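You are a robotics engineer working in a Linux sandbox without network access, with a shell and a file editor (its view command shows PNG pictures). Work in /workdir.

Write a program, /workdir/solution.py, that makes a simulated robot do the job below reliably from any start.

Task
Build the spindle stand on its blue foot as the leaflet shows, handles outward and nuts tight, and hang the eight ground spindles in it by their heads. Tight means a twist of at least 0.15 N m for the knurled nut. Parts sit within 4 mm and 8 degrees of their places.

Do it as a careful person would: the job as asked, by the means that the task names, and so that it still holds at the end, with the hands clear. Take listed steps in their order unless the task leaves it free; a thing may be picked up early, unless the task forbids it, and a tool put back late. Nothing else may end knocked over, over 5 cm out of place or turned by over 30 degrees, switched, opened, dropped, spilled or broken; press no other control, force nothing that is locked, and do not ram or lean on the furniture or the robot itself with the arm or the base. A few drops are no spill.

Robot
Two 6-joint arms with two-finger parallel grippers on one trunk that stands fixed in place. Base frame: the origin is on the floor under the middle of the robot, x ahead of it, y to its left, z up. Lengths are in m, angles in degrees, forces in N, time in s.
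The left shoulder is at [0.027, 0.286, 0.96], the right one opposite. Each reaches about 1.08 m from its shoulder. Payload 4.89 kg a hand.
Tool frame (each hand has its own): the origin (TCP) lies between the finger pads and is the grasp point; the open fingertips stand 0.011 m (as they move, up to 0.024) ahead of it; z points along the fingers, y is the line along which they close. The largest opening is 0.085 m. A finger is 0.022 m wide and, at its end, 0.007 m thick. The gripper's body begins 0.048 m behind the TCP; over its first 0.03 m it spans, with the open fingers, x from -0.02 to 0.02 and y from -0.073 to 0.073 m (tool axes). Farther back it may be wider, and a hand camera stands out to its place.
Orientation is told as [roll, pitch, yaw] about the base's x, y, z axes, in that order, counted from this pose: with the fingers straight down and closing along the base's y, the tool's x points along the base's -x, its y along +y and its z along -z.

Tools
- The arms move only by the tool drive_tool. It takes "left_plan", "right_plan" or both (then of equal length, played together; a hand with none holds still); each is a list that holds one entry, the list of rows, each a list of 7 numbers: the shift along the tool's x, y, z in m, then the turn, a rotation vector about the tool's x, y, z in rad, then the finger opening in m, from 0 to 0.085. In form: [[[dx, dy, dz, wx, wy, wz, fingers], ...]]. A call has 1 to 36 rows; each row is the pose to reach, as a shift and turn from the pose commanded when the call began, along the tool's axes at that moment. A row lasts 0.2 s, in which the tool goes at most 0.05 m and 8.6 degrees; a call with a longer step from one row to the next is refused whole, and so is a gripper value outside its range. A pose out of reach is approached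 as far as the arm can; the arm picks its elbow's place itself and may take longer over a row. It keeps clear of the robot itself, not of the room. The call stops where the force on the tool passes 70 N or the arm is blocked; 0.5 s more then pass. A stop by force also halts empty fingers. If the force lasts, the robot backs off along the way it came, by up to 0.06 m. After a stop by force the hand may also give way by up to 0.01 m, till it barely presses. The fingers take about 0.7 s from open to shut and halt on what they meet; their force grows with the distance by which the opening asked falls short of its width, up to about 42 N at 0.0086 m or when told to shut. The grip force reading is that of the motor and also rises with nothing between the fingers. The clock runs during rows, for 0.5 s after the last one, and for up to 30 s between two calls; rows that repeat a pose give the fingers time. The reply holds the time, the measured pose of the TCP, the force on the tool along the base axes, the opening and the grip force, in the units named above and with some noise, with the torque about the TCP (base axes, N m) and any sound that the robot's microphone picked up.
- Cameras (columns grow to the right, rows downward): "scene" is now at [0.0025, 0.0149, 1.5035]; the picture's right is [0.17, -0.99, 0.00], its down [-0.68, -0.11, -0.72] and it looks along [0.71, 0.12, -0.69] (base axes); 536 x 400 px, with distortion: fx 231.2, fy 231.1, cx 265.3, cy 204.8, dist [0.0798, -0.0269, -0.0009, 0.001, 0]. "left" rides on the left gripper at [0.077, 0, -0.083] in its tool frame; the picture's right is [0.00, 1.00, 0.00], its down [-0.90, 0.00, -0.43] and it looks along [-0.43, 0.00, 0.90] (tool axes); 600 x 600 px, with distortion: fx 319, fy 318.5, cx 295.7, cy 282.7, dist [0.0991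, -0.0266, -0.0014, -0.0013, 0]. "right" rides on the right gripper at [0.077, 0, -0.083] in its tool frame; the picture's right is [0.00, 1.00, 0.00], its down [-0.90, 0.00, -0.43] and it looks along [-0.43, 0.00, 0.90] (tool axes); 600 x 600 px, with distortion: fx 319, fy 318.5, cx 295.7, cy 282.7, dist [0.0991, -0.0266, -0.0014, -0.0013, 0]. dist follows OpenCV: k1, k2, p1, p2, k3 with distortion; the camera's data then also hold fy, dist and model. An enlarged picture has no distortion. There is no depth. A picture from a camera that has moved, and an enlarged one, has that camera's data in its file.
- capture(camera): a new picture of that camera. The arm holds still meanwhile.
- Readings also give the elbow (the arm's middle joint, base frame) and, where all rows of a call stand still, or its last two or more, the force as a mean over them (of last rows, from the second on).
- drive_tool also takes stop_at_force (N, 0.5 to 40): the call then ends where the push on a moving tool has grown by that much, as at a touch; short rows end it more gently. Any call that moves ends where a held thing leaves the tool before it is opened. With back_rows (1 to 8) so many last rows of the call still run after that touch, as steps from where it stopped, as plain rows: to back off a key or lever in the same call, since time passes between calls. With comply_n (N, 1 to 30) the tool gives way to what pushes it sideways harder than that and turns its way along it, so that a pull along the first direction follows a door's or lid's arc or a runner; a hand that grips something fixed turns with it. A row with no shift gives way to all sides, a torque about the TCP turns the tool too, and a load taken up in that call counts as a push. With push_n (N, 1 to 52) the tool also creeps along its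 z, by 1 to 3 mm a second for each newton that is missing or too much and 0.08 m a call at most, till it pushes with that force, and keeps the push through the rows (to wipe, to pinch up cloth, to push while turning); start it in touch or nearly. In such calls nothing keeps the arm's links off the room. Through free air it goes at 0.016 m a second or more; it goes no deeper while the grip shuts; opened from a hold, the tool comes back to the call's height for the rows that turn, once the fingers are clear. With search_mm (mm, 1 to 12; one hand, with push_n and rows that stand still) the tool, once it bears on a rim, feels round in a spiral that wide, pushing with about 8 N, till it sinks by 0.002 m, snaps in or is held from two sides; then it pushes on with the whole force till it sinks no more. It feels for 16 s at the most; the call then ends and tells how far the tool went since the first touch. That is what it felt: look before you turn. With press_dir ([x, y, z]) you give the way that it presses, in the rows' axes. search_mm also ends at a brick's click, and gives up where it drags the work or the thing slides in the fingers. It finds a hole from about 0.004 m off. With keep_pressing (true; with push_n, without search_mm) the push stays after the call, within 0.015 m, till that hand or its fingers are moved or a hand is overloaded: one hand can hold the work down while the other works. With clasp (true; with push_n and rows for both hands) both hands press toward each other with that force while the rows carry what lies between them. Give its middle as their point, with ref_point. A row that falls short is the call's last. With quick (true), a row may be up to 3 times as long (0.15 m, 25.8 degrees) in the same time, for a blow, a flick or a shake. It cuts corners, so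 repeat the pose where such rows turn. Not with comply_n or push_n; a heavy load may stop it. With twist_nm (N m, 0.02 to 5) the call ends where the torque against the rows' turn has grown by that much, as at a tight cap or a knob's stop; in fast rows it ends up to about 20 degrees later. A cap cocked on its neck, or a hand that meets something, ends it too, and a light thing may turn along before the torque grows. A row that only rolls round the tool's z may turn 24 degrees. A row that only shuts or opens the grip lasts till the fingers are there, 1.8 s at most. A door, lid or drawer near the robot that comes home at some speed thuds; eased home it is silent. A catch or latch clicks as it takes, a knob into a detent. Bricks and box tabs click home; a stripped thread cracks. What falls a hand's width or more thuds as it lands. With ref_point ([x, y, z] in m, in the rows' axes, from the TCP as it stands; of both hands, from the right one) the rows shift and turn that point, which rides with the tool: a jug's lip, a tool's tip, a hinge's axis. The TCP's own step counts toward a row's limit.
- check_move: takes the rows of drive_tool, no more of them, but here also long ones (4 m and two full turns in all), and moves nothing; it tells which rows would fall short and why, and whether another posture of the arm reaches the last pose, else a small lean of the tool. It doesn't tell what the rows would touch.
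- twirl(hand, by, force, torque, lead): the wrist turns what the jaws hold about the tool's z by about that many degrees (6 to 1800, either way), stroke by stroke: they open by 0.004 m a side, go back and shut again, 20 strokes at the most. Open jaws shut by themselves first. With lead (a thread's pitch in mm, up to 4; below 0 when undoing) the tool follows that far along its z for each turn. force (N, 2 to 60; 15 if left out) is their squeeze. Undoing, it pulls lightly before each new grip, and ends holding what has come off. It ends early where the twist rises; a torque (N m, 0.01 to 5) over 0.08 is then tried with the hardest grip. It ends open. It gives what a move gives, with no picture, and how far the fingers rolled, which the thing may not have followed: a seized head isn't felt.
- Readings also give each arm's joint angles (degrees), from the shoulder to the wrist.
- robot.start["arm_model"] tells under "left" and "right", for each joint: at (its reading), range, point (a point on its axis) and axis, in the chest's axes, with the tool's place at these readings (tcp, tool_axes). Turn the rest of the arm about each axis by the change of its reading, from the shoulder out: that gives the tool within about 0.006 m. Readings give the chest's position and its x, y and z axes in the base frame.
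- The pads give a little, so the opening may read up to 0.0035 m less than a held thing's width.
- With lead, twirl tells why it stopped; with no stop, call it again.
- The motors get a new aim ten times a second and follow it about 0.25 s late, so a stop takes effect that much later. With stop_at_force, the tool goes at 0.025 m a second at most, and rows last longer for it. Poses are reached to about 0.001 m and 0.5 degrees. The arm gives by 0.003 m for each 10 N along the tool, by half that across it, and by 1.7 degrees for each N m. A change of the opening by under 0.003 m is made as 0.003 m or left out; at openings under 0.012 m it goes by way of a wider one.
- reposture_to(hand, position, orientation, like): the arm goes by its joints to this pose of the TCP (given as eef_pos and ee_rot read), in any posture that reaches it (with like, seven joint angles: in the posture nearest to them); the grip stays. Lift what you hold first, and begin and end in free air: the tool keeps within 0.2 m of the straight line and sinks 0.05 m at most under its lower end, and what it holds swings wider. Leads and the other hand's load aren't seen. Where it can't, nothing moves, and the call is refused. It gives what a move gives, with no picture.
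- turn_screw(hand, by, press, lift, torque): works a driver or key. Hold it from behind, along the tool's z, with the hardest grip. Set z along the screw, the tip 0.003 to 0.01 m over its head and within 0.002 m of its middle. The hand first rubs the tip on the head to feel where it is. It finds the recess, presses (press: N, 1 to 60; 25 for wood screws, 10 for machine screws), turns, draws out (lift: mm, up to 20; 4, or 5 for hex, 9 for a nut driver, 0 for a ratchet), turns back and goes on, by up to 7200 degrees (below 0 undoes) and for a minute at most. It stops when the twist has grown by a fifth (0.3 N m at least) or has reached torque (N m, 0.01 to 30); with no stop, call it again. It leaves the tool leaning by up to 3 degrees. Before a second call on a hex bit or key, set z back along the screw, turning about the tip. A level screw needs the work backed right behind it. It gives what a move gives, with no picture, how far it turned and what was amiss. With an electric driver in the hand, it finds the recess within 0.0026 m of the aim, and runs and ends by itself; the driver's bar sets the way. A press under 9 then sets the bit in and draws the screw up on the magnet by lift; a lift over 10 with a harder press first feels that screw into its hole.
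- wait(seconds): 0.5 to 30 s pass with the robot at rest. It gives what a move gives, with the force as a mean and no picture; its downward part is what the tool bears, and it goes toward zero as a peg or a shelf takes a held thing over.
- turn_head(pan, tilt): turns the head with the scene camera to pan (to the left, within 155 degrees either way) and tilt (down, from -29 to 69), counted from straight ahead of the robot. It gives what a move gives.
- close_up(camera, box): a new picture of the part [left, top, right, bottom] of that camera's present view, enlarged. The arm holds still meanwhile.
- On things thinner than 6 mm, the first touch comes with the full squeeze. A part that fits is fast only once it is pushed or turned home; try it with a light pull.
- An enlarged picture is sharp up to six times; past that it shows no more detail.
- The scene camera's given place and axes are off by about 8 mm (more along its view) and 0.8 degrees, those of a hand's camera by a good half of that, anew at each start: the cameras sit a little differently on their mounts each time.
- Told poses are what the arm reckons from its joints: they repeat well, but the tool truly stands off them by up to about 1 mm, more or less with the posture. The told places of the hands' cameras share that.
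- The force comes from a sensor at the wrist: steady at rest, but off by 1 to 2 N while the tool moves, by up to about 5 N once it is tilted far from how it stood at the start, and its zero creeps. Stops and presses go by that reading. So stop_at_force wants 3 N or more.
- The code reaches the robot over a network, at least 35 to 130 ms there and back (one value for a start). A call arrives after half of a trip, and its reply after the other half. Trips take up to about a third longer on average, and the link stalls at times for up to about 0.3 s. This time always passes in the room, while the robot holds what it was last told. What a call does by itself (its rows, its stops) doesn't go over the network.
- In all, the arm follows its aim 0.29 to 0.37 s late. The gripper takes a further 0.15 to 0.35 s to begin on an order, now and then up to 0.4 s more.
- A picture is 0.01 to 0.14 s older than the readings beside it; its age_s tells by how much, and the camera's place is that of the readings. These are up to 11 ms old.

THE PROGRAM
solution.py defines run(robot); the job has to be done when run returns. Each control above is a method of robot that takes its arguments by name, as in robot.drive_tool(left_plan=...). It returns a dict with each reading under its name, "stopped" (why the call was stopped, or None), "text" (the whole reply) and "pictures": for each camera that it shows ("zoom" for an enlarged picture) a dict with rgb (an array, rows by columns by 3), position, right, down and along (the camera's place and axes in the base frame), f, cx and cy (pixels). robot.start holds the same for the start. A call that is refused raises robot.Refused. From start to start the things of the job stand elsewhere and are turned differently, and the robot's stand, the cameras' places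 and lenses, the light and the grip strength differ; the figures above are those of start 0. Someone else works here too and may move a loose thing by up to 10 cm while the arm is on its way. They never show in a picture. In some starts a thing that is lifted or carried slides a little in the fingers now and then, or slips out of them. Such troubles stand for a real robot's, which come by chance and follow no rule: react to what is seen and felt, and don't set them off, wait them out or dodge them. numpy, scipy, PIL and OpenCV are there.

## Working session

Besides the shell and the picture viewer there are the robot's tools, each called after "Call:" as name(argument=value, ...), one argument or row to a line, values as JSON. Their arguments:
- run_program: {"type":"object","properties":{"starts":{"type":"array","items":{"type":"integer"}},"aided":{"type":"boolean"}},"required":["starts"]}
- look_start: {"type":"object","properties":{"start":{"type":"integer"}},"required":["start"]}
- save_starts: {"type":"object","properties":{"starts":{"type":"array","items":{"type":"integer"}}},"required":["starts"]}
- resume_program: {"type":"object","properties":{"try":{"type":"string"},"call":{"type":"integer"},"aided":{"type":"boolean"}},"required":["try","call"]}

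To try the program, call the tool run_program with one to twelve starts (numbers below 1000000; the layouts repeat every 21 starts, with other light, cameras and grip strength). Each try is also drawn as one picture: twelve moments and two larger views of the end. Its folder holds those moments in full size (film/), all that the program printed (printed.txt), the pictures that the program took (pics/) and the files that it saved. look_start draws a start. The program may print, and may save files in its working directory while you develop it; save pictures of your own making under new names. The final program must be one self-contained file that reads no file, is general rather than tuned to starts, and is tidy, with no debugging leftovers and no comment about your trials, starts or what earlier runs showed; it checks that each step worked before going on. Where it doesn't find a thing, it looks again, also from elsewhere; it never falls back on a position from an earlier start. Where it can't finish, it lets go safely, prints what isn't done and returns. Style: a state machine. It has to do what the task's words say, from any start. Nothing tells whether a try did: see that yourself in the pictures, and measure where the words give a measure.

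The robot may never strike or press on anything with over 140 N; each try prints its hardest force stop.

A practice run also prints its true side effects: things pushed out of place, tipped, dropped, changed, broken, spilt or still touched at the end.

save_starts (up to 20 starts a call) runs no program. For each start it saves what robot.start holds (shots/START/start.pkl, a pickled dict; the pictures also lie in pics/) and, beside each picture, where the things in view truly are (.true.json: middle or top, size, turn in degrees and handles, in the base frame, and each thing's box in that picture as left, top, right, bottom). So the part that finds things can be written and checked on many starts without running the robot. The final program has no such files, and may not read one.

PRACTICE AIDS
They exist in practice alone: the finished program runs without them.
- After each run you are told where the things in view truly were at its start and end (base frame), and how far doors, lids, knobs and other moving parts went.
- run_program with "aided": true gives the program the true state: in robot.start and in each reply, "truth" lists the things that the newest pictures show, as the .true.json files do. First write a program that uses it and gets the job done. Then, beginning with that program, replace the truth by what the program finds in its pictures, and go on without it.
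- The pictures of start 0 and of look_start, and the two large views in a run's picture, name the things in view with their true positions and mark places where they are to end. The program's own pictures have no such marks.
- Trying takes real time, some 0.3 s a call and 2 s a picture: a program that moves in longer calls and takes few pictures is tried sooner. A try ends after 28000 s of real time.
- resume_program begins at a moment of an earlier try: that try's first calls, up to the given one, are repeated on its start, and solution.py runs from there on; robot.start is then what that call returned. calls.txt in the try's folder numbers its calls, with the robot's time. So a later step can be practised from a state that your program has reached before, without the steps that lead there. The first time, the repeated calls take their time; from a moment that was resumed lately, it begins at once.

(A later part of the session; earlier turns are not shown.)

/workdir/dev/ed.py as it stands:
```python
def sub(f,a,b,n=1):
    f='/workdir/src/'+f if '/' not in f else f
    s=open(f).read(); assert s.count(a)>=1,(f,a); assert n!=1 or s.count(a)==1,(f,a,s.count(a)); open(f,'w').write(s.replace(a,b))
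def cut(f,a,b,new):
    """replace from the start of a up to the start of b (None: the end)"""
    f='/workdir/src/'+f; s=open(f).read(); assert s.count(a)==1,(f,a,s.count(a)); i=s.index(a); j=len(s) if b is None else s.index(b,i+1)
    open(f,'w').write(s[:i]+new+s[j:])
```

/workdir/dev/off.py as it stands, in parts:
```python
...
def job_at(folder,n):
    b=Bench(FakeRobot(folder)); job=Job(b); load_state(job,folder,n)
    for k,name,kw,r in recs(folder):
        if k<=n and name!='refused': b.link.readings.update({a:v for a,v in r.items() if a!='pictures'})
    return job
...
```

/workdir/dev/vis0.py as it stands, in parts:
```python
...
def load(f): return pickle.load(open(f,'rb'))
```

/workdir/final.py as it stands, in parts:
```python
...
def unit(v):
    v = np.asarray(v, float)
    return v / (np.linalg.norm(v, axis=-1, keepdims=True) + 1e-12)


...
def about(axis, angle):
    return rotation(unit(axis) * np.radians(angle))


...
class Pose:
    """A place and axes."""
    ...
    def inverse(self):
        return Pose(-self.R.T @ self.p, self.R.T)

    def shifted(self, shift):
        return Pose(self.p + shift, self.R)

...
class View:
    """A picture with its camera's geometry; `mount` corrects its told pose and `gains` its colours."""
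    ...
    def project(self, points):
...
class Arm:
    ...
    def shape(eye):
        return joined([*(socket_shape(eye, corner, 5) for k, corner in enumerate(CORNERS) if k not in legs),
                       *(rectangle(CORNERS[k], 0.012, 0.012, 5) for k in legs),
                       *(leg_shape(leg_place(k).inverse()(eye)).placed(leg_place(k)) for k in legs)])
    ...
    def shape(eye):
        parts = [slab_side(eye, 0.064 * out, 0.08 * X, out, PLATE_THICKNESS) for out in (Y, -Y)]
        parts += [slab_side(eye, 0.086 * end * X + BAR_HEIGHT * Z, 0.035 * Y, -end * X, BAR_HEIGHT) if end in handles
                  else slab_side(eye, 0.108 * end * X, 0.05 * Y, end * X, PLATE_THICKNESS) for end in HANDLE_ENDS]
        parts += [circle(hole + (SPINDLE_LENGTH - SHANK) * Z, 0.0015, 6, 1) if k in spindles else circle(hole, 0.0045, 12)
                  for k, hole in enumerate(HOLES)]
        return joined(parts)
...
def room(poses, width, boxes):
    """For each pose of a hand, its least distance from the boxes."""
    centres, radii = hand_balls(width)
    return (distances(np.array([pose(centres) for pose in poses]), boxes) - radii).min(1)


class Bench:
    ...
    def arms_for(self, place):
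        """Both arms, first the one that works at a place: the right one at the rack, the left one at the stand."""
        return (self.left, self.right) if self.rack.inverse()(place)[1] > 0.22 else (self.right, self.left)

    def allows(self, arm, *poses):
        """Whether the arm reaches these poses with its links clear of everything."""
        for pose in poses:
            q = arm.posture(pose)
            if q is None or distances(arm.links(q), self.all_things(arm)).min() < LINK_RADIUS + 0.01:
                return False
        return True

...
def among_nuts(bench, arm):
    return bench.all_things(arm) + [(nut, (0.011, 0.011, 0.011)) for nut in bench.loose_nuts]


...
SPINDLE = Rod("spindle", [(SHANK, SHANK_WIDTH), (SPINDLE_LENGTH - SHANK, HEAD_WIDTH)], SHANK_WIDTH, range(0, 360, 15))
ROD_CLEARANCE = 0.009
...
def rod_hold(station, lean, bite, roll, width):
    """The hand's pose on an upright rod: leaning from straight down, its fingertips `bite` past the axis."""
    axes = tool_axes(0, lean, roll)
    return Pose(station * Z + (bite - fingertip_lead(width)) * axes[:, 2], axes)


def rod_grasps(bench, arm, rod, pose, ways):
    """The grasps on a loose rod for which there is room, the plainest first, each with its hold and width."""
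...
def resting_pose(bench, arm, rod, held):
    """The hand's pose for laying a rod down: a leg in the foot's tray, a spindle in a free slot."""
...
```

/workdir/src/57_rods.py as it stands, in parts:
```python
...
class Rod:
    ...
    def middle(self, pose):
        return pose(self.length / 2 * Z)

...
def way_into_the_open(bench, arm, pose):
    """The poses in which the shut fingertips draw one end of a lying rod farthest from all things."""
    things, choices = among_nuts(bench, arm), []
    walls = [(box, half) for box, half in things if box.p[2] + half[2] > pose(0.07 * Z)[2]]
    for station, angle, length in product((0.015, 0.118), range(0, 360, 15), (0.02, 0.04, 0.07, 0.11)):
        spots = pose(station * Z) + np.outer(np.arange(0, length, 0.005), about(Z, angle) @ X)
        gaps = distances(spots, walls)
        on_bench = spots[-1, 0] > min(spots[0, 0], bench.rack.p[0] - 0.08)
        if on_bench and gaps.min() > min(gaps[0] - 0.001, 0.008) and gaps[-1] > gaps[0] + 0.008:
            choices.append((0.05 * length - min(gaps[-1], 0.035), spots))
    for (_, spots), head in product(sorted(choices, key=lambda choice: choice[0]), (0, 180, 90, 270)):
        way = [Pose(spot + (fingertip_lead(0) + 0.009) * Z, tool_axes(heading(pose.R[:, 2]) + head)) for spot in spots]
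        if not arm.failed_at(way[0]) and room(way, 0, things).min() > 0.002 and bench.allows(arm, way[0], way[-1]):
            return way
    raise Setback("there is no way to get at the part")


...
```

View /workdir/pics/m.png

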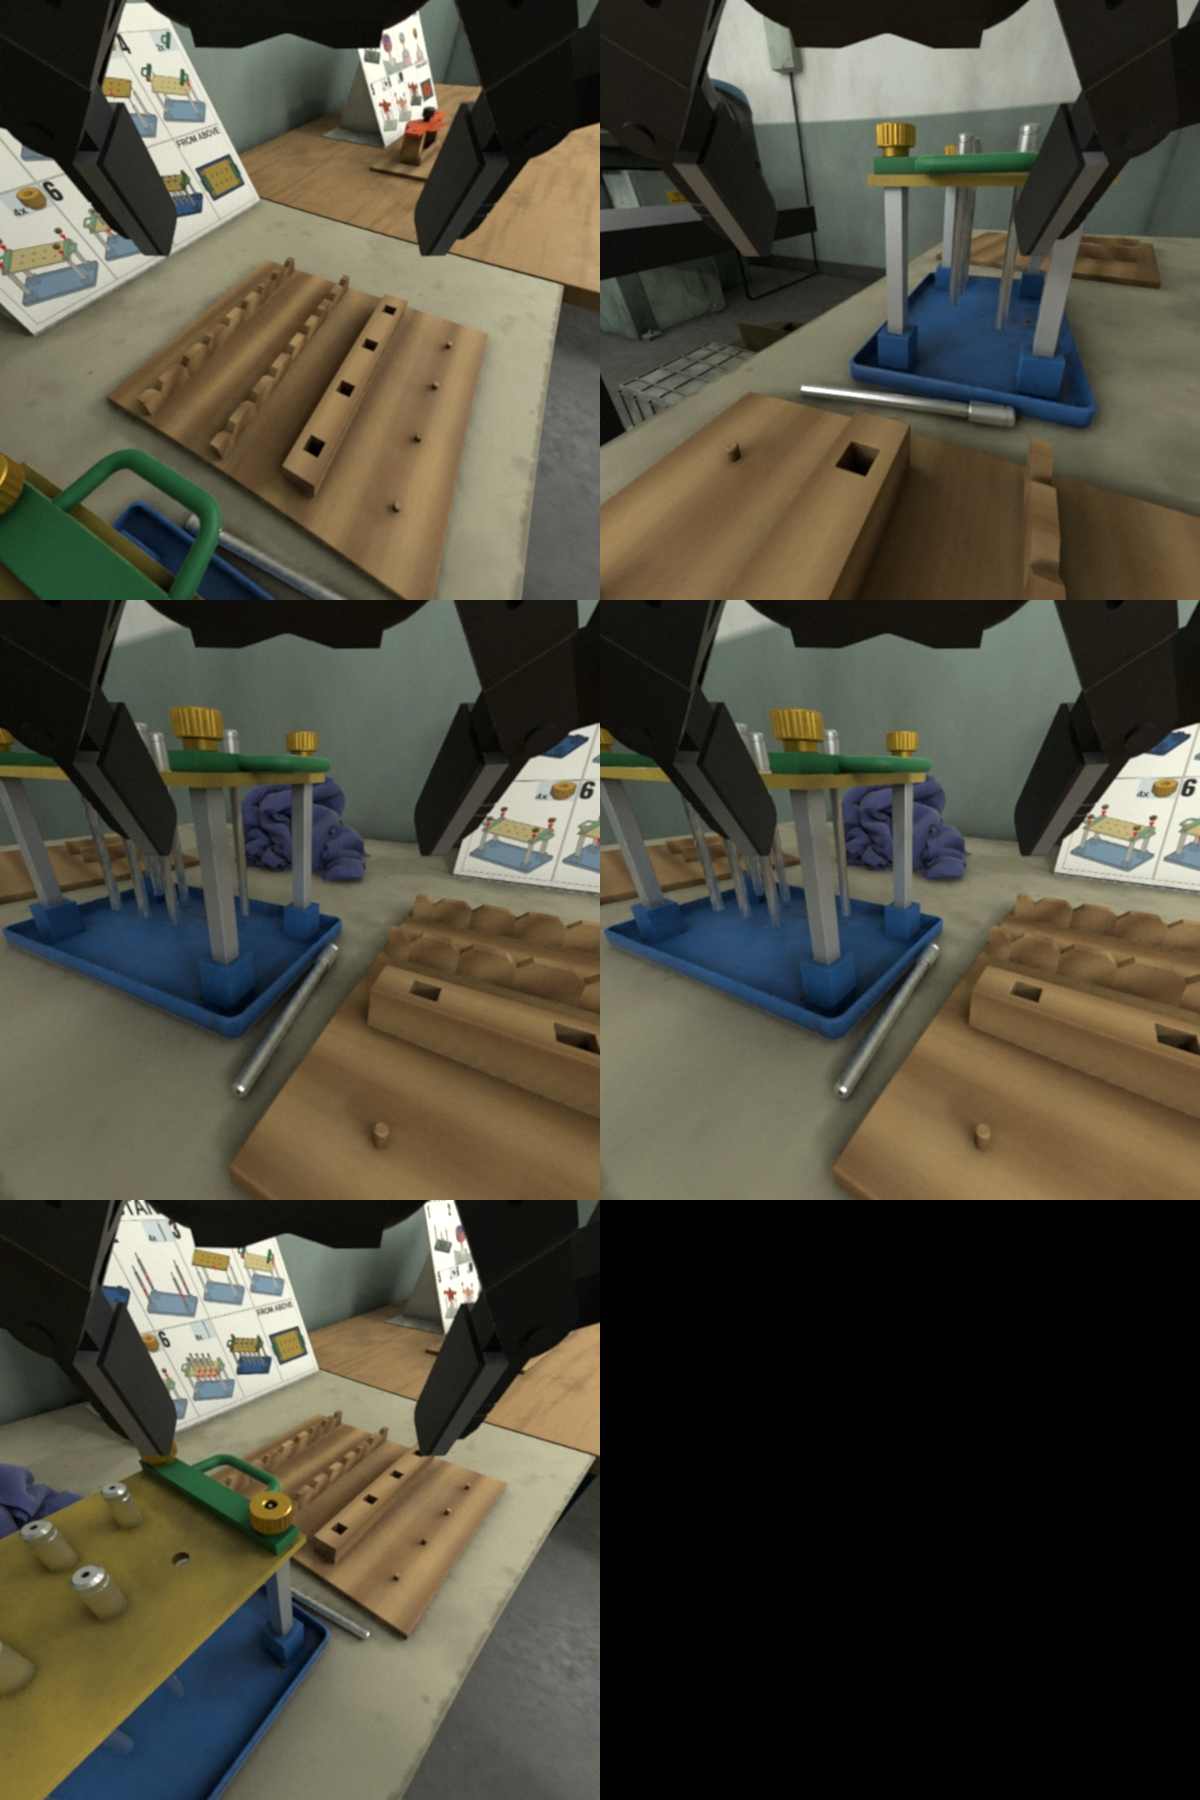

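```bash
cd /workdir && cat > /tmp/a.py <<'E'
exec(open('dev/off.py').read())
f='039_start143'
job=job_at(f,958); b=job.bench
print=_b.print
print('failed',[(g.p) for g in b.right.failed_grasps],[(g.p) for g in b.left.failed_grasps], b.left.top,b.right.top,'rack',b.rack.p,b.rack.yaw,'stand',b.stand.p,b.stand.yaw)
for mid,ax in (([0.6606,-0.0187,0.7446],[0.9797,0.2002,0.0008]),([0.6612,-0.0204,0.747],[0.9857,0.1613,0.049])):
    along=unit(np.array(ax)); aside=unit(np.cross(Z,along))
    pose=Pose(np.array(mid)-SPINDLE.length/2*along,np.column_stack([np.cross(aside,along),aside,along]))
    stations = (0.07, 0.05, 0.09, 0.03, 0.012, 0.126)
    ways = list(product(stations, range(60, 121, 10), (0.0, 0.003, 0.008), (0, 180)))
    for arm in (b.right,b.left):
        g=list(islice(rod_grasps(b,arm,SPINDLE,pose,ways),30))
        print(arm.side,len(g))
        for grasp,hold,width in g[:30]:
            try: pl=resting_pose(b,arm,SPINDLE,hold.inverse()); r=abs((pl @ hold.inverse()).R[2, 2])
            except Setback as e: r=str(e)
            print('  ',hold.p,grasp.R[:,2],r)
    # gaps for plain vertical grasps
    arm=b.right; things=among_nuts(b,arm); p=pose.shifted((arm.top-b.top)*Z)
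    for st in (0.012,0.03,0.05):
      for bite in (0,0.003):
        best=[]
        for lean in range(60,121,10):
          for roll in (0,180):
            hold=rod_hold(st,lean,bite,roll,SPINDLE.width)
            for spin in SPINDLE.spins:
                grasp=p@Pose(np.zeros(3),about(Z,spin))@hold
                if grasp.R[2,2]<-0.8:
                    gaps=[room([grasp.shifted(-back*grasp.R[:,2]) for back in (0,0.017,0.035)],SPINDLE.width+ROD_CLEARANCE,[t]).min() for t in things]
                    best.append((round(min(gaps)*1e3,1),int(np.argmin(gaps)),lean,roll,grasp.R[:,2].round(2), b.allows(arm,grasp,grasp.shifted(-0.035 * grasp.R[:, 2]), grasp.shifted(0.07 * Z))))
        best.sort(key=lambda x:-x[0]); print(st,bite,best[:4])
print([(i,t[0].p.round(3),t[1]) for i,t in enumerate(things)])
E
python3 /tmp/a.py; grep -n "def hand_balls" -A22 src/30_arm.py; grep -n "def failed_at" -A6 src/30_arm.py;  grep -n "def fingertip_lead" -A6 src/*.py
```

```text
failed [] [] 0.7387078288541448 0.7381030020827044 rack [ 0.6797 -0.1807  0.7481] 3.2724618791735667 stand [0.6842 0.1224 0.7727] -84.71520182231758
right 0
left 0
0.012 0 [(np.float64(0.0), 25, 70, 0, array([-0.43,  0.39, -0.81]), True), (np.float64(0.0), 25, 70, 180, array([-0.43,  0.39, -0.81]), False), (np.float64(0.0), 34, 80, 0, array([-0.22,  0.22, -0.95]), True), (np.float64(0.0), 25, 80, 0, array([-0.27,  0.45, -0.85]), True)]
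0.012 0.003 [(np.float64(0.0), 25, 70, 0, array([-0.43,  0.39, -0.81]), True), (np.float64(0.0), 25, 70, 180, array([-0.43,  0.39, -0.81]), False), (np.float64(0.0), 13, 80, 0, array([-0.22,  0.22, -0.95]), True), (np.float64(0.0), 25, 80, 0, array([-0.27,  0.45, -0.85]), True)]
0.03 0 [(np.float64(0.0), 13, 70, 0, array([-0.43,  0.39, -0.81]), True), (np.float64(0.0), 13, 70, 180, array([-0.43,  0.39, -0.81]), False), (np.float64(0.0), 8, 80, 0, array([-0.22,  0.22, -0.95]), True), (np.float64(0.0), 25, 80, 0, array([-0.27,  0.45, -0.85]), True)]
0.03 0.003 [(np.float64(0.0), 13, 70, 0, array([-0.43,  0.39, -0.81]), True), (np.float64(0.0), 13, 70, 180, array([-0.43,  0.39, -0.81]), False), (np.float64(0.0), 8, 80, 0, array([-0.22,  0.22, -0.95]), True), (np.float64(0.0), 25, 80, 0, array([-0.27,  0.45, -0.85]), True)]
0.05 0 [(np.float64(0.0), 13, 70, 0, array([-0.43,  0.39, -0.81]), True), (np.float64(0.0), 13, 70, 180, array([-0.43,  0.39, -0.81]), False), (np.float64(0.0), 13, 80, 0, array([-0.27,  0.45, -0.85]), True), (np.float64(0.0), 13, 80, 180, array([-0.27,  0.45, -0.85]), False)]
0.05 0.003 [(np.float64(0.0), 13, 70, 0, array([-0.43,  0.39, -0.81]), True), (np.float64(0.0), 13, 70, 180, array([-0.43,  0.39, -0.81]), False), (np.float64(0.0), 13, 80, 0, array([-0.27,  0.45, -0.85]), True), (np.float64(0.0), 13, 80, 180, array([-0.27,  0.45, -0.85]), False)]
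right 1
   [-0.0239  0.      0.012 ] [ 0.0484  0.0079 -0.9988] 1.5710268121845538e-12
left 1
   [-0.0239  0.      0.012 ] [ 0.0484  0.0079 -0.9988] 1.5710268121845538e-12
0.012 0 [(np.float64(0.4), 34, 90, 0, array([ 0.05,  0.01, -1.  ]), True), (np.float64(0.0), 8, 70, 0, array([-0.33,  0.19, -0.92]), True), (np.float64(0.0), 25, 70, 0, array([-0.37,  0.41, -0.83]), True), (np.float64(0.0), 8, 70, 180, array([-0.33,  0.19, -0.92]), False)]
0.012 0.003 [(np.float64(0.0), 8, 70, 0, array([-0.33,  0.19, -0.92]), True), (np.float64(0.0), 25, 70, 0, array([-0.37,  0.41, -0.83]), True), (np.float64(0.0), 8, 70, 180, array([-0.33,  0.19, -0.92]), False), (np.float64(0.0), 25, 70, 180, array([-0.37,  0.41, -0.83]), False)]
0.03 0 [(np.float64(0.0), 25, 70, 0, array([-0.37,  0.41, -0.83]), True), (np.float64(0.0), 25, 70, 180, array([-0.37,  0.41, -0.83]), False), (np.float64(0.0), 8, 80, 0, array([-0.17,  0.23, -0.96]), True), (np.float64(0.0), 25, 80, 0, array([-0.21,  0.46, -0.86]), True)]
0.03 0.003 [(np.float64(0.0), 25, 70, 0, array([-0.37,  0.41, -0.83]), True), (np.float64(0.0), 25, 70, 180, array([-0.37,  0.41, -0.83]), False), (np.float64(0.0), 8, 80, 0, array([-0.17,  0.23, -0.96]), True), (np.float64(0.0), 25, 80, 0, array([-0.21,  0.46, -0.86]), True)]
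0.05 0 [(np.float64(0.0), 13, 70, 0, array([-0.37,  0.41, -0.83]), True), (np.float64(0.0), 13, 70, 180, array([-0.37,  0.41, -0.83]), False), (np.float64(0.0), 8, 80, 0, array([-0.17,  0.23, -0.96]), True), (np.float64(0.0), 13, 80, 0, array([-0.21,  0.46, -0.86]), True)]
0.05 0.003 [(np.float64(0.0), 13, 70, 0, array([-0.37,  0.41, -0.83]), True), (np.float64(0.0), 13, 70, 180, array([-0.37,  0.41, -0.83]), False), (np.float64(0.0), 13, 80, 0, array([-0.21,  0.46, -0.86]), True), (np.float64(0.0), 13, 80, 180, array([-0.21,  0.46, -0.86]), False)]
[(0, array([ 0.969, -0.164,  0.848]), (0.05, 0.18, 0.12)), (1, array([0.725, 0.222, 0.758]), (0.012, 0.012, 0.015)), (2, array([0.743, 0.032, 0.758]), (0.012, 0.012, 0.015)), (3, array([0.626, 0.212, 0.758]), (0.012, 0.012, 0.015)), (4, array([0.643, 0.023, 0.758]), (0.012, 0.012, 0.015)), (5, array([0.725, 0.222, 0.823]), (0.007, 0.007, 0.08)), (6, array([0.743, 0.032, 0.823]), (0.007, 0.007, 0.08)), (7, array([0.626, 0.212, 0.823]), (0.007, 0.007, 0.08)), (8, array([0.643, 0.023, 0.823]), (0.007, 0.007, 0.08)), (9, array([0.684, 0.122, 0.841]), (0.108, 0.064, 0.038)), (10, array([0.675, 0.217, 0.846]), (0.009, 0.062, 0.043)), (11, array([0.673, 0.242, 0.846]), (0.013, 0.034, 0.043)), (12, array([0.693, 0.028, 0.846]), (0.009, 0.062, 0.043)), (13, array([0.695, 0.003, 0.846]), (0.013, 0.034, 0.043)), (14, array([0.725, 0.222, 0.897]), (0.011, 0.011, 0.008)), (15, array([0.743, 0.032, 0.897]), (0.011, 0.011, 0.008)), (16, array([0.626, 0.212, 0.897]), (0.011, 0.011, 0.008)), (17, array([0.643, 0.023, 0.897]), (0.011, 0.011, 0.008)), (18, array([0.701, 0.178, 0.837]), (0.006, 0.006, 0.07)), (19, array([0.704, 0.142, 0.837]), (0.006, 0.006, 0.07)), (20, array([0.708, 0.107, 0.837]), (0.006, 0.006, 0.07)), (21, array([0.711, 0.071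, 0.837]), (0.006, 0.006, 0.07)), (22, array([0.657, 0.174, 0.837]), (0.006, 0.006, 0.07)), (23, array([0.661, 0.138, 0.837]), (0.006, 0.006, 0.07)), (24, array([0.664, 0.102, 0.837]), (0.006, 0.006, 0.07)), (25, array([0.98 , 0.   , 0.638]), (0.5, 2.0, 0.1)), (26, array([0.684, 0.122, 0.738]), (0.125, 0.08, 0.004)), (27, array([0.673, 0.245, 0.738]), (0.002, 0.08, 0.014)), (28, array([ 0.696, -0.   ,  0.738]), (0.002, 0.08, 0.014)), (29, array([0.607, 0.115, 0.738]), (0.125, 0.002, 0.014)), (30, array([0.762, 0.13 , 0.738]), (0.125, 0.002, 0.014)), (31, array([0.73 , 0.473, 0.738]), (0.135, 0.155, 0.01)), (32, array([0.769, 0.467, 0.738]), (0.055, 0.005, 0.032)), (33, array([0.84 , 0.457, 0.738]), (0.055, 0.005, 0.032)), (34, array([ 0.73 , -0.178,  0.738]), (0.155, 0.135, 0.01)), (35, array([ 0.68 , -0.181,  0.748]), (0.015, 0.116, 0.022)), (36, array([ 0.75 , -0.177,  0.748]), (0.0045, 0.128, 0.0235)), (37, array([ 0.833, -0.172,  0.748]), (0.0045, 0.128, 0.0235)), (38, array([ 0.605, -0.095,  0.748]), (0.003, 0.003, 0.012)), (39, array([ 0.608, -0.155,  0.748]), (0.003, 0.003, 0.012)), (40, array([ 0.612, -0.215,  0.748]), (0.003, 0.003, 0.012)), (41, array([ 0.615, -0.275,  0.748]), (0.003, 0.003, 0.012)), (42, array([ 0.84 , -0.861,  0.638]), (0.5, 0.5, 0.1))]
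18:def hand_balls(width):
19-    """Centres (tool frame) and radii of points and balls that outline the hand and its camera."""
20-    half, lead = width / 2, fingertip_lead(width)
21-    pad = [(half + out, lead - back) for out, backs in ((0, (0, 0.004, 0.008, 0.014, 0.02)), (0.0035, [0]), (0.007, [0]),
22-                                                        (0.01, [0.003]), (0.013, (0.006, 0.01, 0.014, 0.019, 0.025, 0.038)))
23-           for back in backs]
24-    lever = [(half + 0.031, lead - 0.046), ((half + 0.098) / 2, (lead - 0.124) / 2), (0.068, -0.078)]
25-    link = [(half + 0.008, lead - 0.04), (0.024, -0.048), (0.04, -0.07)]
26-    points = [(x, side * y, z) for side in (-1, 1)
27-              for outline, run in ((pad, np.linspace(-0.011, 0.011, 7)), (lever, (-0.012, 0, 0.012)), (link, (-0.02, 0.02)))
28-              for y, z in outline for x in run]
29-    points += [(x, y, z) for x, z in ((0.064, -0.088), (0.085, -0.08), (0.097, -0.108), (-0.057, -0.08), (-0.057, -0.125))
30-               for y in np.linspace(-0.028, 0.028, 7)]
31-    body = [(0, 0, z) for z in np.arange(-0.115, -0.27, -0.025)]
32-    return np.array(points + body), np.array([0.0] * len(points) + [0.042] * len(body))
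33-
34-
35-def thinned(poses, step):
36-    """As few of a dense run of poses as the limits of a row allow, without the first."""
37-    rows = poses[:1]
38-    for pose, following in zip(poses[1:], poses[2:]):
39-        if norm(following.p - rows[-1].p) > step or turn_between(following, rows[-1]) > ROW_TURN:
40-            rows.append(pose)
156:    def failed_at(self, grasp):
157-        """Whether a grasp much like this one has been tried in vain."""
158-        return any(norm(grasp.p - old.p) < 0.008 and turn_between(grasp, old) < 14 for old in self.failed_grasps)
159-
160-    def bearing(self, point):
161-        return heading(point - self.base)
162-
src/30_arm.py:13:def fingertip_lead(width):
src/30_arm.py-14-    """How far the fingertips stand ahead of the TCP at this opening."""
src/30_arm.py-15-    return float(np.interp(width, [0, 0.02, 0.04, 0.06, 0.085], [0.024, 0.0237, 0.0218, 0.0182, 0.011]))
src/30_arm.py-16-
src/30_arm.py-17-
src/30_arm.py-18-def hand_balls(width):
src/30_arm.py-19-    """Centres (tool frame) and radii of points and balls that outline the hand and its camera."""
```

```bash
cd /workdir && ls shots | head -30; python3 - <<'E'
import json,glob
f=sorted(glob.glob('/workdir/shots/*/pics/*scene*.true.json'))
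print(len(f))
d=json.load(open(f[0]))
print([ (t['name'],t.get('centre') or t.get('top'),t.get('size')) for t in (d if isinstance(d,list) else d['things'])][:40])
E
cat src/60_foot.py; grep -n "RACK_BOARD =\|RACK_RELIEF =" -A3 src/40_parts.py
```

```text
0
1
10
11
12
13
14
15
16
17
18
19
2
3
4
5
6
7
8
9
20
[('stand foot', [0.812, 0.118, 0.757], [0.25, 0.16, 0.034]), ('hole plate', [0.883, 0.45, 0.775], [0.216, 0.128, 0.006]), ('lifting handle', [0.703, 0.542, 0.754], [0.05, 0.124, 0.011]), ('lifting handle', [0.737, 0.363, 0.754], [0.05, 0.124, 0.011]), ('stand leg', [0.77, -0.094, 0.83], [0.012, 0.012, 0.16]), ('stand leg', [0.772, -0.154, 0.83], [0.012, 0.012, 0.16]), ('stand leg', [0.773, -0.214, 0.83], [0.012, 0.012, 0.16]), ('stand leg', [0.775, -0.274, 0.83], [0.012, 0.012, 0.16]), ('ground spindle', [0.89, -0.069, 0.772], [0.012, 0.012, 0.14]), ('ground spindle', [0.89, -0.101, 0.772], [0.012, 0.012, 0.14]), ('ground spindle', [0.891, -0.133, 0.772], [0.012, 0.012, 0.14]), ('ground spindle', [0.892, -0.165, 0.772], [0.012, 0.012, 0.14]), ('ground spindle', [0.893, -0.197, 0.772], [0.012, 0.012, 0.14]), ('ground spindle', [0.893, -0.229, 0.772], [0.012, 0.012, 0.14]), ('ground spindle', [0.894, -0.261, 0.772], [0.012, 0.012, 0.14]), ('ground spindle', [0.895, -0.293, 0.772], [0.012, 0.012, 0.14])]


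# ---------------------------------------------------------------- step 1: the foot


def in_reach(bench, goal):
    """Whether the left hand can do all the steps on a stand that ends a little off this pose."""
    stand = Pose(goal.p + [-0.012, 0.012, 0], about(Z, goal.yaw - 5))
    above = [Pose(stand(place), tool_axes(stand.yaw + 90)) for place in [*(CORNERS + 0.2 * Z), *(HOLES + 0.29 * Z)]]
    with_plate = [Pose(stand([0, -0.07, PLATE_TOP + up]), tool_axes(stand.yaw + 90, 90, 90)) for up in (0, 0.04)]
    return bench.left.reaches(*with_plate, *above)


def place_for_foot(bench, views):
    """A free spot to turn the foot on, and the pose between the boards in which to build on it."""
    def taken(rgb):
        red, blue, _ = tints(rgb)
        return is_wood(rgb) | is_green(rgb) | is_yellow(rgb) | ((blue > 0.1) & (red > -0.15))

    plan = Plan(at_height(bench.rack([0, 0.3, 0]), bench.top + BOARD_HEIGHT), 0.32, 0.004)
    under_foot = (np.abs(bench.stand.inverse()(plan.points))[..., :2] < [0.135, 0.09]).all(-1)
    filled = ((plan.votes(views, taken) > 0) & ~under_foot).astype(np.uint8)
    filled = cv2.morphologyEx(filled, cv2.MORPH_OPEN, np.ones((3, 3), np.uint8))
    free = cv2.distanceTransform(1 - filled, cv2.DIST_L2, 5) * plan.cell
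    ahead = plan.points[..., 0] - bench.rack.p[0]
    aside = plan.points[..., 1] - plan.points[..., 1].mean()
    worth = np.minimum(free, 0.17) - 0.3 * np.abs(ahead) - 0.05 * np.abs(aside)
    pivot = plan.points.reshape(-1, 3)[worth.argmax()]
    for forward, yaw in sorted(product(np.arange(0.02, 0.1, 0.01), (-90, -82)), key=lambda way: way[0] + 0.003 * way[1]):
        x = min(bench.rack.p[0] - 0.02, 0.72) + forward
        row = np.abs(plan.points[:, 0, 0] - x).argmin()
        y = plan.points[row, (np.minimum(free[row], 0.18) - 0.3 * np.abs(plan.points[row, :, 1] - pivot[1])).argmax(), 1]
        goal = Pose([x, y, bench.stand.p[2]], about(Z, yaw))
        if in_reach(bench, goal):
            return at_height(pivot, goal.p[2]), goal
    raise Setback("there is no place for the foot within reach")


def slide_foot(bench, pivot, goal):
    """Take the foot by a socket and walk it to the goal, turning it on the way at `pivot`.

    The fingers cannot twist it against its friction outright, so it is kept gliding to and fro
    along the line from the socket to its middle, which takes no twist.
    """
    arm, foot = bench.left, bench.stand
    turn = wrap(goal.yaw - foot.yaw, 180)
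    if abs(turn) < 20:
        pivot = (foot.p + goal.p) / 2
    stations = [(foot.p, 0.0), (pivot, 0.0), (pivot, turn), (goal.p, turn)]
    way = []
    for (p, a), (q, b) in zip(stations, stations[1:]):
        steps = int(np.ceil(max(norm(q - p) / 0.007, abs(b - a) / 4, 1)))
        way += [Pose(p + (q - p) * t, about(Z, foot.yaw + a + (b - a) * t)) for t in np.arange(1, steps + 1) / steps]

    def merit(hold):
        poses = [pose @ hold for pose in [foot] + way[::-max(len(way) // 5, 1)]]
        postures = [arm.posture(pose) for pose in poses + [poses[0].shifted(0.08 * Z)]]
        if any(q is None for q in postures) or np.ptp([q[5] for q in postures]) > np.pi:
            return -np.inf
        gap = room([pose.shifted(0.03 * Z) for pose in poses], 0.05, bench.tall_things()).min()
        return min(gap, 0.03) - 0.004 * abs(postures[0][5]) - 0.02 * norm(poses[0].p - arm.base)

    holds = [Pose(corner + 0.007 * Z, tool_axes(head)) for corner in CORNERS for head in (0, 90, 180, 270)]
    hold = max(holds, key=merit)
    if merit(hold) == -np.inf:
        raise Setback("the foot is out of reach")
    bench.go(arm, (foot @ hold).shifted(0.035 * Z), 0.05)
    socket = foot @ Pose(level(hold.p))
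    seen, share = follow([arm.look()], socket_shape, socket, 0.006, 0, leeway(0.003, 0.003))
    if share < 0.5:
        raise Setback("the foot is no longer where it was")
    take(arm, (foot @ hold).shifted(seen.p - socket.p), 0.035, 0.024)
    held = foot.inverse() @ arm.pose
    strokes = [pose @ Pose(0.011 * (-1) ** k * unit(level(held.p))) for k, pose in enumerate(way)] + way[-1:]
    stopped = arm.play([pose @ held for pose in strokes for _ in range(2)])
    note("slid", arm.width, arm.reading("wrist_torque"))
    bench.stand = arm.pose @ held.inverse()
    arm.grip(0.038)
    arm.shift(0.06 * Z)
    if stopped:
        raise Setback("the foot stuck")


def measure_foot(bench):
    """Look at the bare foot again; keeps its pose with x to the robot's right."""
    for view in bench.views(bench.left, bench.stand.p, 0.27):
        foot = bench.foot_in(view, bench.stand.p, 0.3)
        if foot is not None:
            foot = refine([view], foot_with([]), Pose(at_height(foot.p, bench.top + FOOT_HEIGHT), about(Z, foot.yaw)),
                          leeway(0.003, 0.003, yaw=2))
            bench.stand = Pose(foot.p, about(Z, wrap(foot.yaw + 90, 180) - 90))
            return
    raise Setback("the foot was lost from view")
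18:RACK_BOARD = [(0.05, 0.0, 0.155, 0.135)]
19-BLOCK_HEIGHT = 0.022
20:RACK_RELIEF = [(0.0, 0.0, 0.015, 0.116, BLOCK_HEIGHT), *((x, 0.0, 0.0045, 0.128, 0.0235) for x in (0.07, 0.154)),
21-               *((-0.07, y, 0.003, 0.003, 0.012) for y in (0.09, 0.03, -0.03, -0.09))]
22-LEG_SLOTS = [Pose([0, y, 0]) for y in (0.09, 0.03, -0.03, -0.09)]
23-SPINDLE_SLOTS = [Pose([0.05, y, 0.022], about(Y, 90)) for y in np.arange(-3.5, 4) * 0.032]
```

```bash
cd /workdir && cat > /tmp/a.py <<'E'
exec(open('dev/off.py').read())
import json
print=_b.print
ims=[]
for s in range(0,20):
    st=pickle.load(open(f'/workdir/shots/{s}/start.pkl','rb'))
    v=View(st['pictures']['scene'])
    d=json.load(open(glob.glob(f'/workdir/shots/{s}/pics/*scene*.true.json')[0]))
    d=d if isinstance(d,list) else d['things']
    legs=np.array([t['centre'] for t in d if t['name']=='stand leg']); rack=legs.mean(0)
    xs=np.arange(-0.35,0.1,0.002)+rack[0]; ys=np.arange(0.2,-0.45,-0.002)
    P=np.stack(list(np.meshgrid(xs[::-1],ys,indexing='ij'))+[np.full((len(xs),len(ys)),0.74)],-1)
    u=v.project(P.reshape(-1,3)).reshape(len(xs),len(ys),2).astype(np.float32)
    im=cv2.remap(np.clip(v.image*1.2,0,255).astype(np.uint8),u[...,0],u[...,1],cv2.INTER_LINEAR)
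    for off,c in ((-0.1,(0,255,0)),(-0.15,(255,255,0)),(-0.2,(255,0,0))):
        r=int(round((0.098-off)/0.002)); im[r,::6]=c; im[r,1::6]=c
    cv2.putText(im,f'{s} {rack[0]:.3f}',(4,16),0,0.5,(255,255,255),1)
    ims.append(im)
h,w=ims[0].shape[:2]
cv2.imwrite('pics/m.png',np.vstack([np.hstack(ims[i:i+4]) for i in range(0,20,4)])[:,:,::-1])
E
python3 /tmp/a.py
```

```text
(no output)
```

View /workdir/pics/m.png

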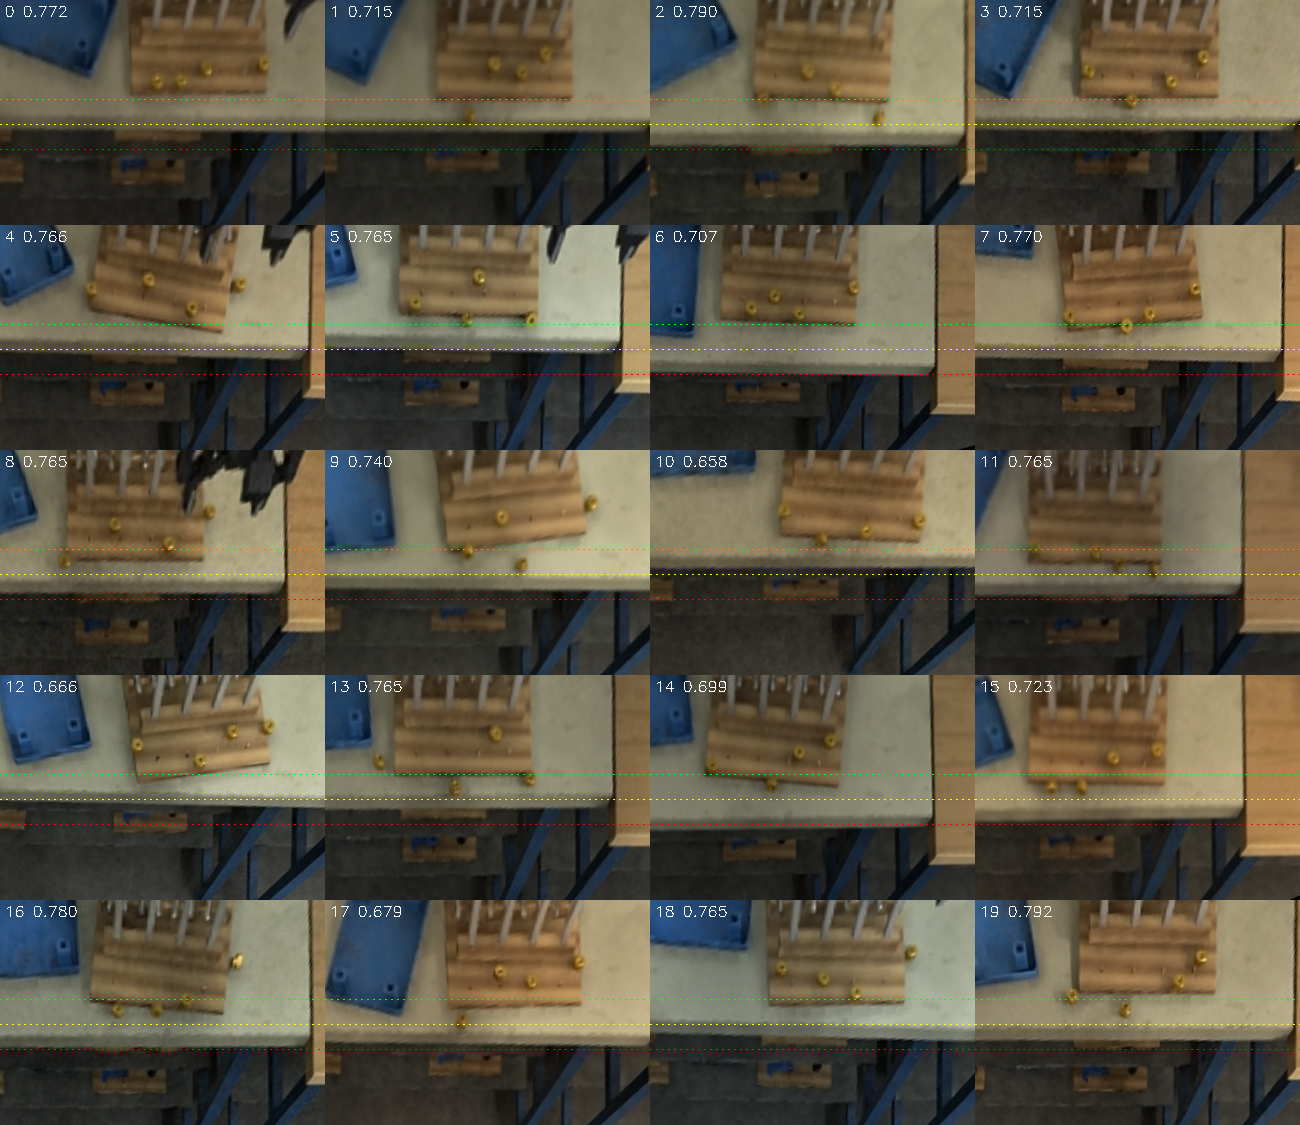

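```bash
cd /workdir && cp -r src src_039 && python3 - <<'E'
exec(open('dev/ed.py').read())
sub('src/57_rods.py','''    for station, angle, length in product((0.015, 0.118), range(0, 360, 15), (0.02, 0.04, 0.07, 0.11)):
''','''    for station, angle, length in product((0.015, 0.118), range(0, 360, 15), (0.02, 0.04, 0.055, 0.07, 0.11)):
''')
sub('src/57_rods.py','''        on_bench = spots[-1, 0] > min(spots[0, 0], bench.rack.p[0] - 0.08)
''','''        to_edge = min(spots[0, 0], pose(0.07 * Z)[0] - 0.04) - (bench.rack.p[0] - 0.125)
        on_bench = spots[0, 0] - spots[-1, 0] < max(to_edge, 0)
''')
E
cat > /tmp/a.py <<'E'
exec(open('dev/off.py').read())
f='039_start143'
job=job_at(f,958); b=job.bench
print=_b.print
for mid,ax in (([0.6606,-0.0187,0.7446],[0.9797,0.2002,0.0008]),([0.6612,-0.0204,0.747],[0.9857,0.1613,0.049])):
    along=unit(np.array(ax)); aside=unit(np.cross(Z,along))
    pose=Pose(np.array(mid)-SPINDLE.length/2*along,np.column_stack([np.cross(aside,along),aside,along]))
    print([a.side for a in b.arms_for(SPINDLE.middle(pose))])
    for arm in (b.right,b.left):
        try:
            w=way_into_the_open(b,arm,pose); print(arm.side,w[0].p,w[-1].p,w[0].R[:,0])
        except Setback as e: print(arm.side,e)
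E
python3 /tmp/a.py; for s in 139:36[0-9] 138:4[0-9]; do :; done; grep -n -B14 -A4 "would not go over" runs/039_start139/log.txt | cut -c1-220; grep -n -B8 -A12 "foot stuck" runs/039_start138/log.txt | cut -c1-260 | head -40
```

```text
['right', 'left']
right there is no way to get at the part
left there is no way to get at the part
['right', 'left']
right there is no way to get at the part
left there is no way to get at the part
174-#340 nut close [ 0.4888 -4.1718  0.    ] 0.8421
175-== #344 SET_NUT t=571 real=602 cpu=43
176-#349 stand by plate [-0.0421  0.0333  0.    ] 0.0288 0.9901
177-#350 nut in hand [-0.2608 -0.5303  0.0013]
178-#355 on stud [-0.1005  0.4028 11.0974] [0.8 0.3 0.9]
179-#357 stand by plate [-0.1627  0.1147  0.    ] -0.0047 0.9
180-#358 nut in hand [-0.2693 -0.3379  0.0014]
181-#363 on stud [-0.2566  0.6604 10.996 ] [1.  0.1 0.8]
182-#365 stand by plate [0.0619 0.1579 0.    ] -0.0237 0.94
183-#366 nut in hand [ 0.1588 -0.2173 -0.0006]
184-#368 on stud [ 0.0651  0.3083 11.0965] [1.1 0.2 0.6]
185-#370 stand by plate [0.0397 0.0565 0.    ] -0.0252 0.8763
186-#371 nut in hand [ 0.0167 -0.1196 -0.0002]
187-#373 on stud [ 0.2557  0.0011 11.0025] [1.  0.1 0.1]
188:#374 the nut would not go over the stud
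189:SET_NUT: the nut would not go over the stud
190-== #374 RECOVER t=605 real=657 cpu=44
191-#380 stand by yellow 0.9026 [0.7613 0.2489 0.8775] -90.0537 0.8472
192-== #382 SET_NUT t=623 real=682 cpu=44
193-#386 stand by plate [-0.6874 -3.3642  0.    ] -0.0649 0.8854
6-#20 foot [0.7125 0.1381 0.7679] -165.6837 0.9001 0.9625
7-#23 foot [0.7133 0.1315 0.7707] -165.8973 0.857 0.9236
8-#26 foot [0.7142 0.1321 0.7715] -166.0483 0.8296 0.8938
9-#29 foot [0.7138 0.1332 0.7695] -165.9491 0.847 0.9747
10-#29 calibrated left 6 [ 0.1819  0.4941 -5.9917] [0.2049 0.3429 0.3424] [0.7095 0.1363 0.7732] -165.8291 0.0004
11-== #29 PLACE_FOOT t=46 real=53 cpu=7
12-#32 foot [0.7096 0.1362 0.7731] -165.7986 0.9175 0.9688
13-#45 slid 0.0 [-0.05  0.03 -0.01]
14:#47 the foot stuck
15:PLACE_FOOT: the foot stuck
16-== #47 RECOVER t=81 real=86 cpu=9
17-#51 foot [0.6283 0.1453 0.7734] -98.6581 0.8734 0.8974
18-== #51 PLACE_FOOT t=93 real=96 cpu=10
19-#54 foot [0.6282 0.1455 0.7733] -98.6475 0.9666 0.9125
20-#67 slid 0.0241 [-0.09  0.11 -0.1 ]
21-#72 foot [0.6606 0.132  0.7735] -82.0921 0.9273 0.9125
22-== #72 CALIBRATE_RIGHT t=125 real=127 cpu=12
23-#77 foot [0.6581 0.1306 0.7812] -82.3242 0.8194 0.8912
24-#80 foot [0.6621 0.1264 0.7811] -82.298 0.8335 0.8938
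25-#83 foot [0.6661 0.1305 0.7809] -82.3151 0.8309 0.8503
26-#86 foot [0.6583 0.1253 0.7792] -82.4778 0.7581 0.9367
27-#89 foot [0.659  0.1237 0.7767] -82.4898 0.7222 0.8312
```

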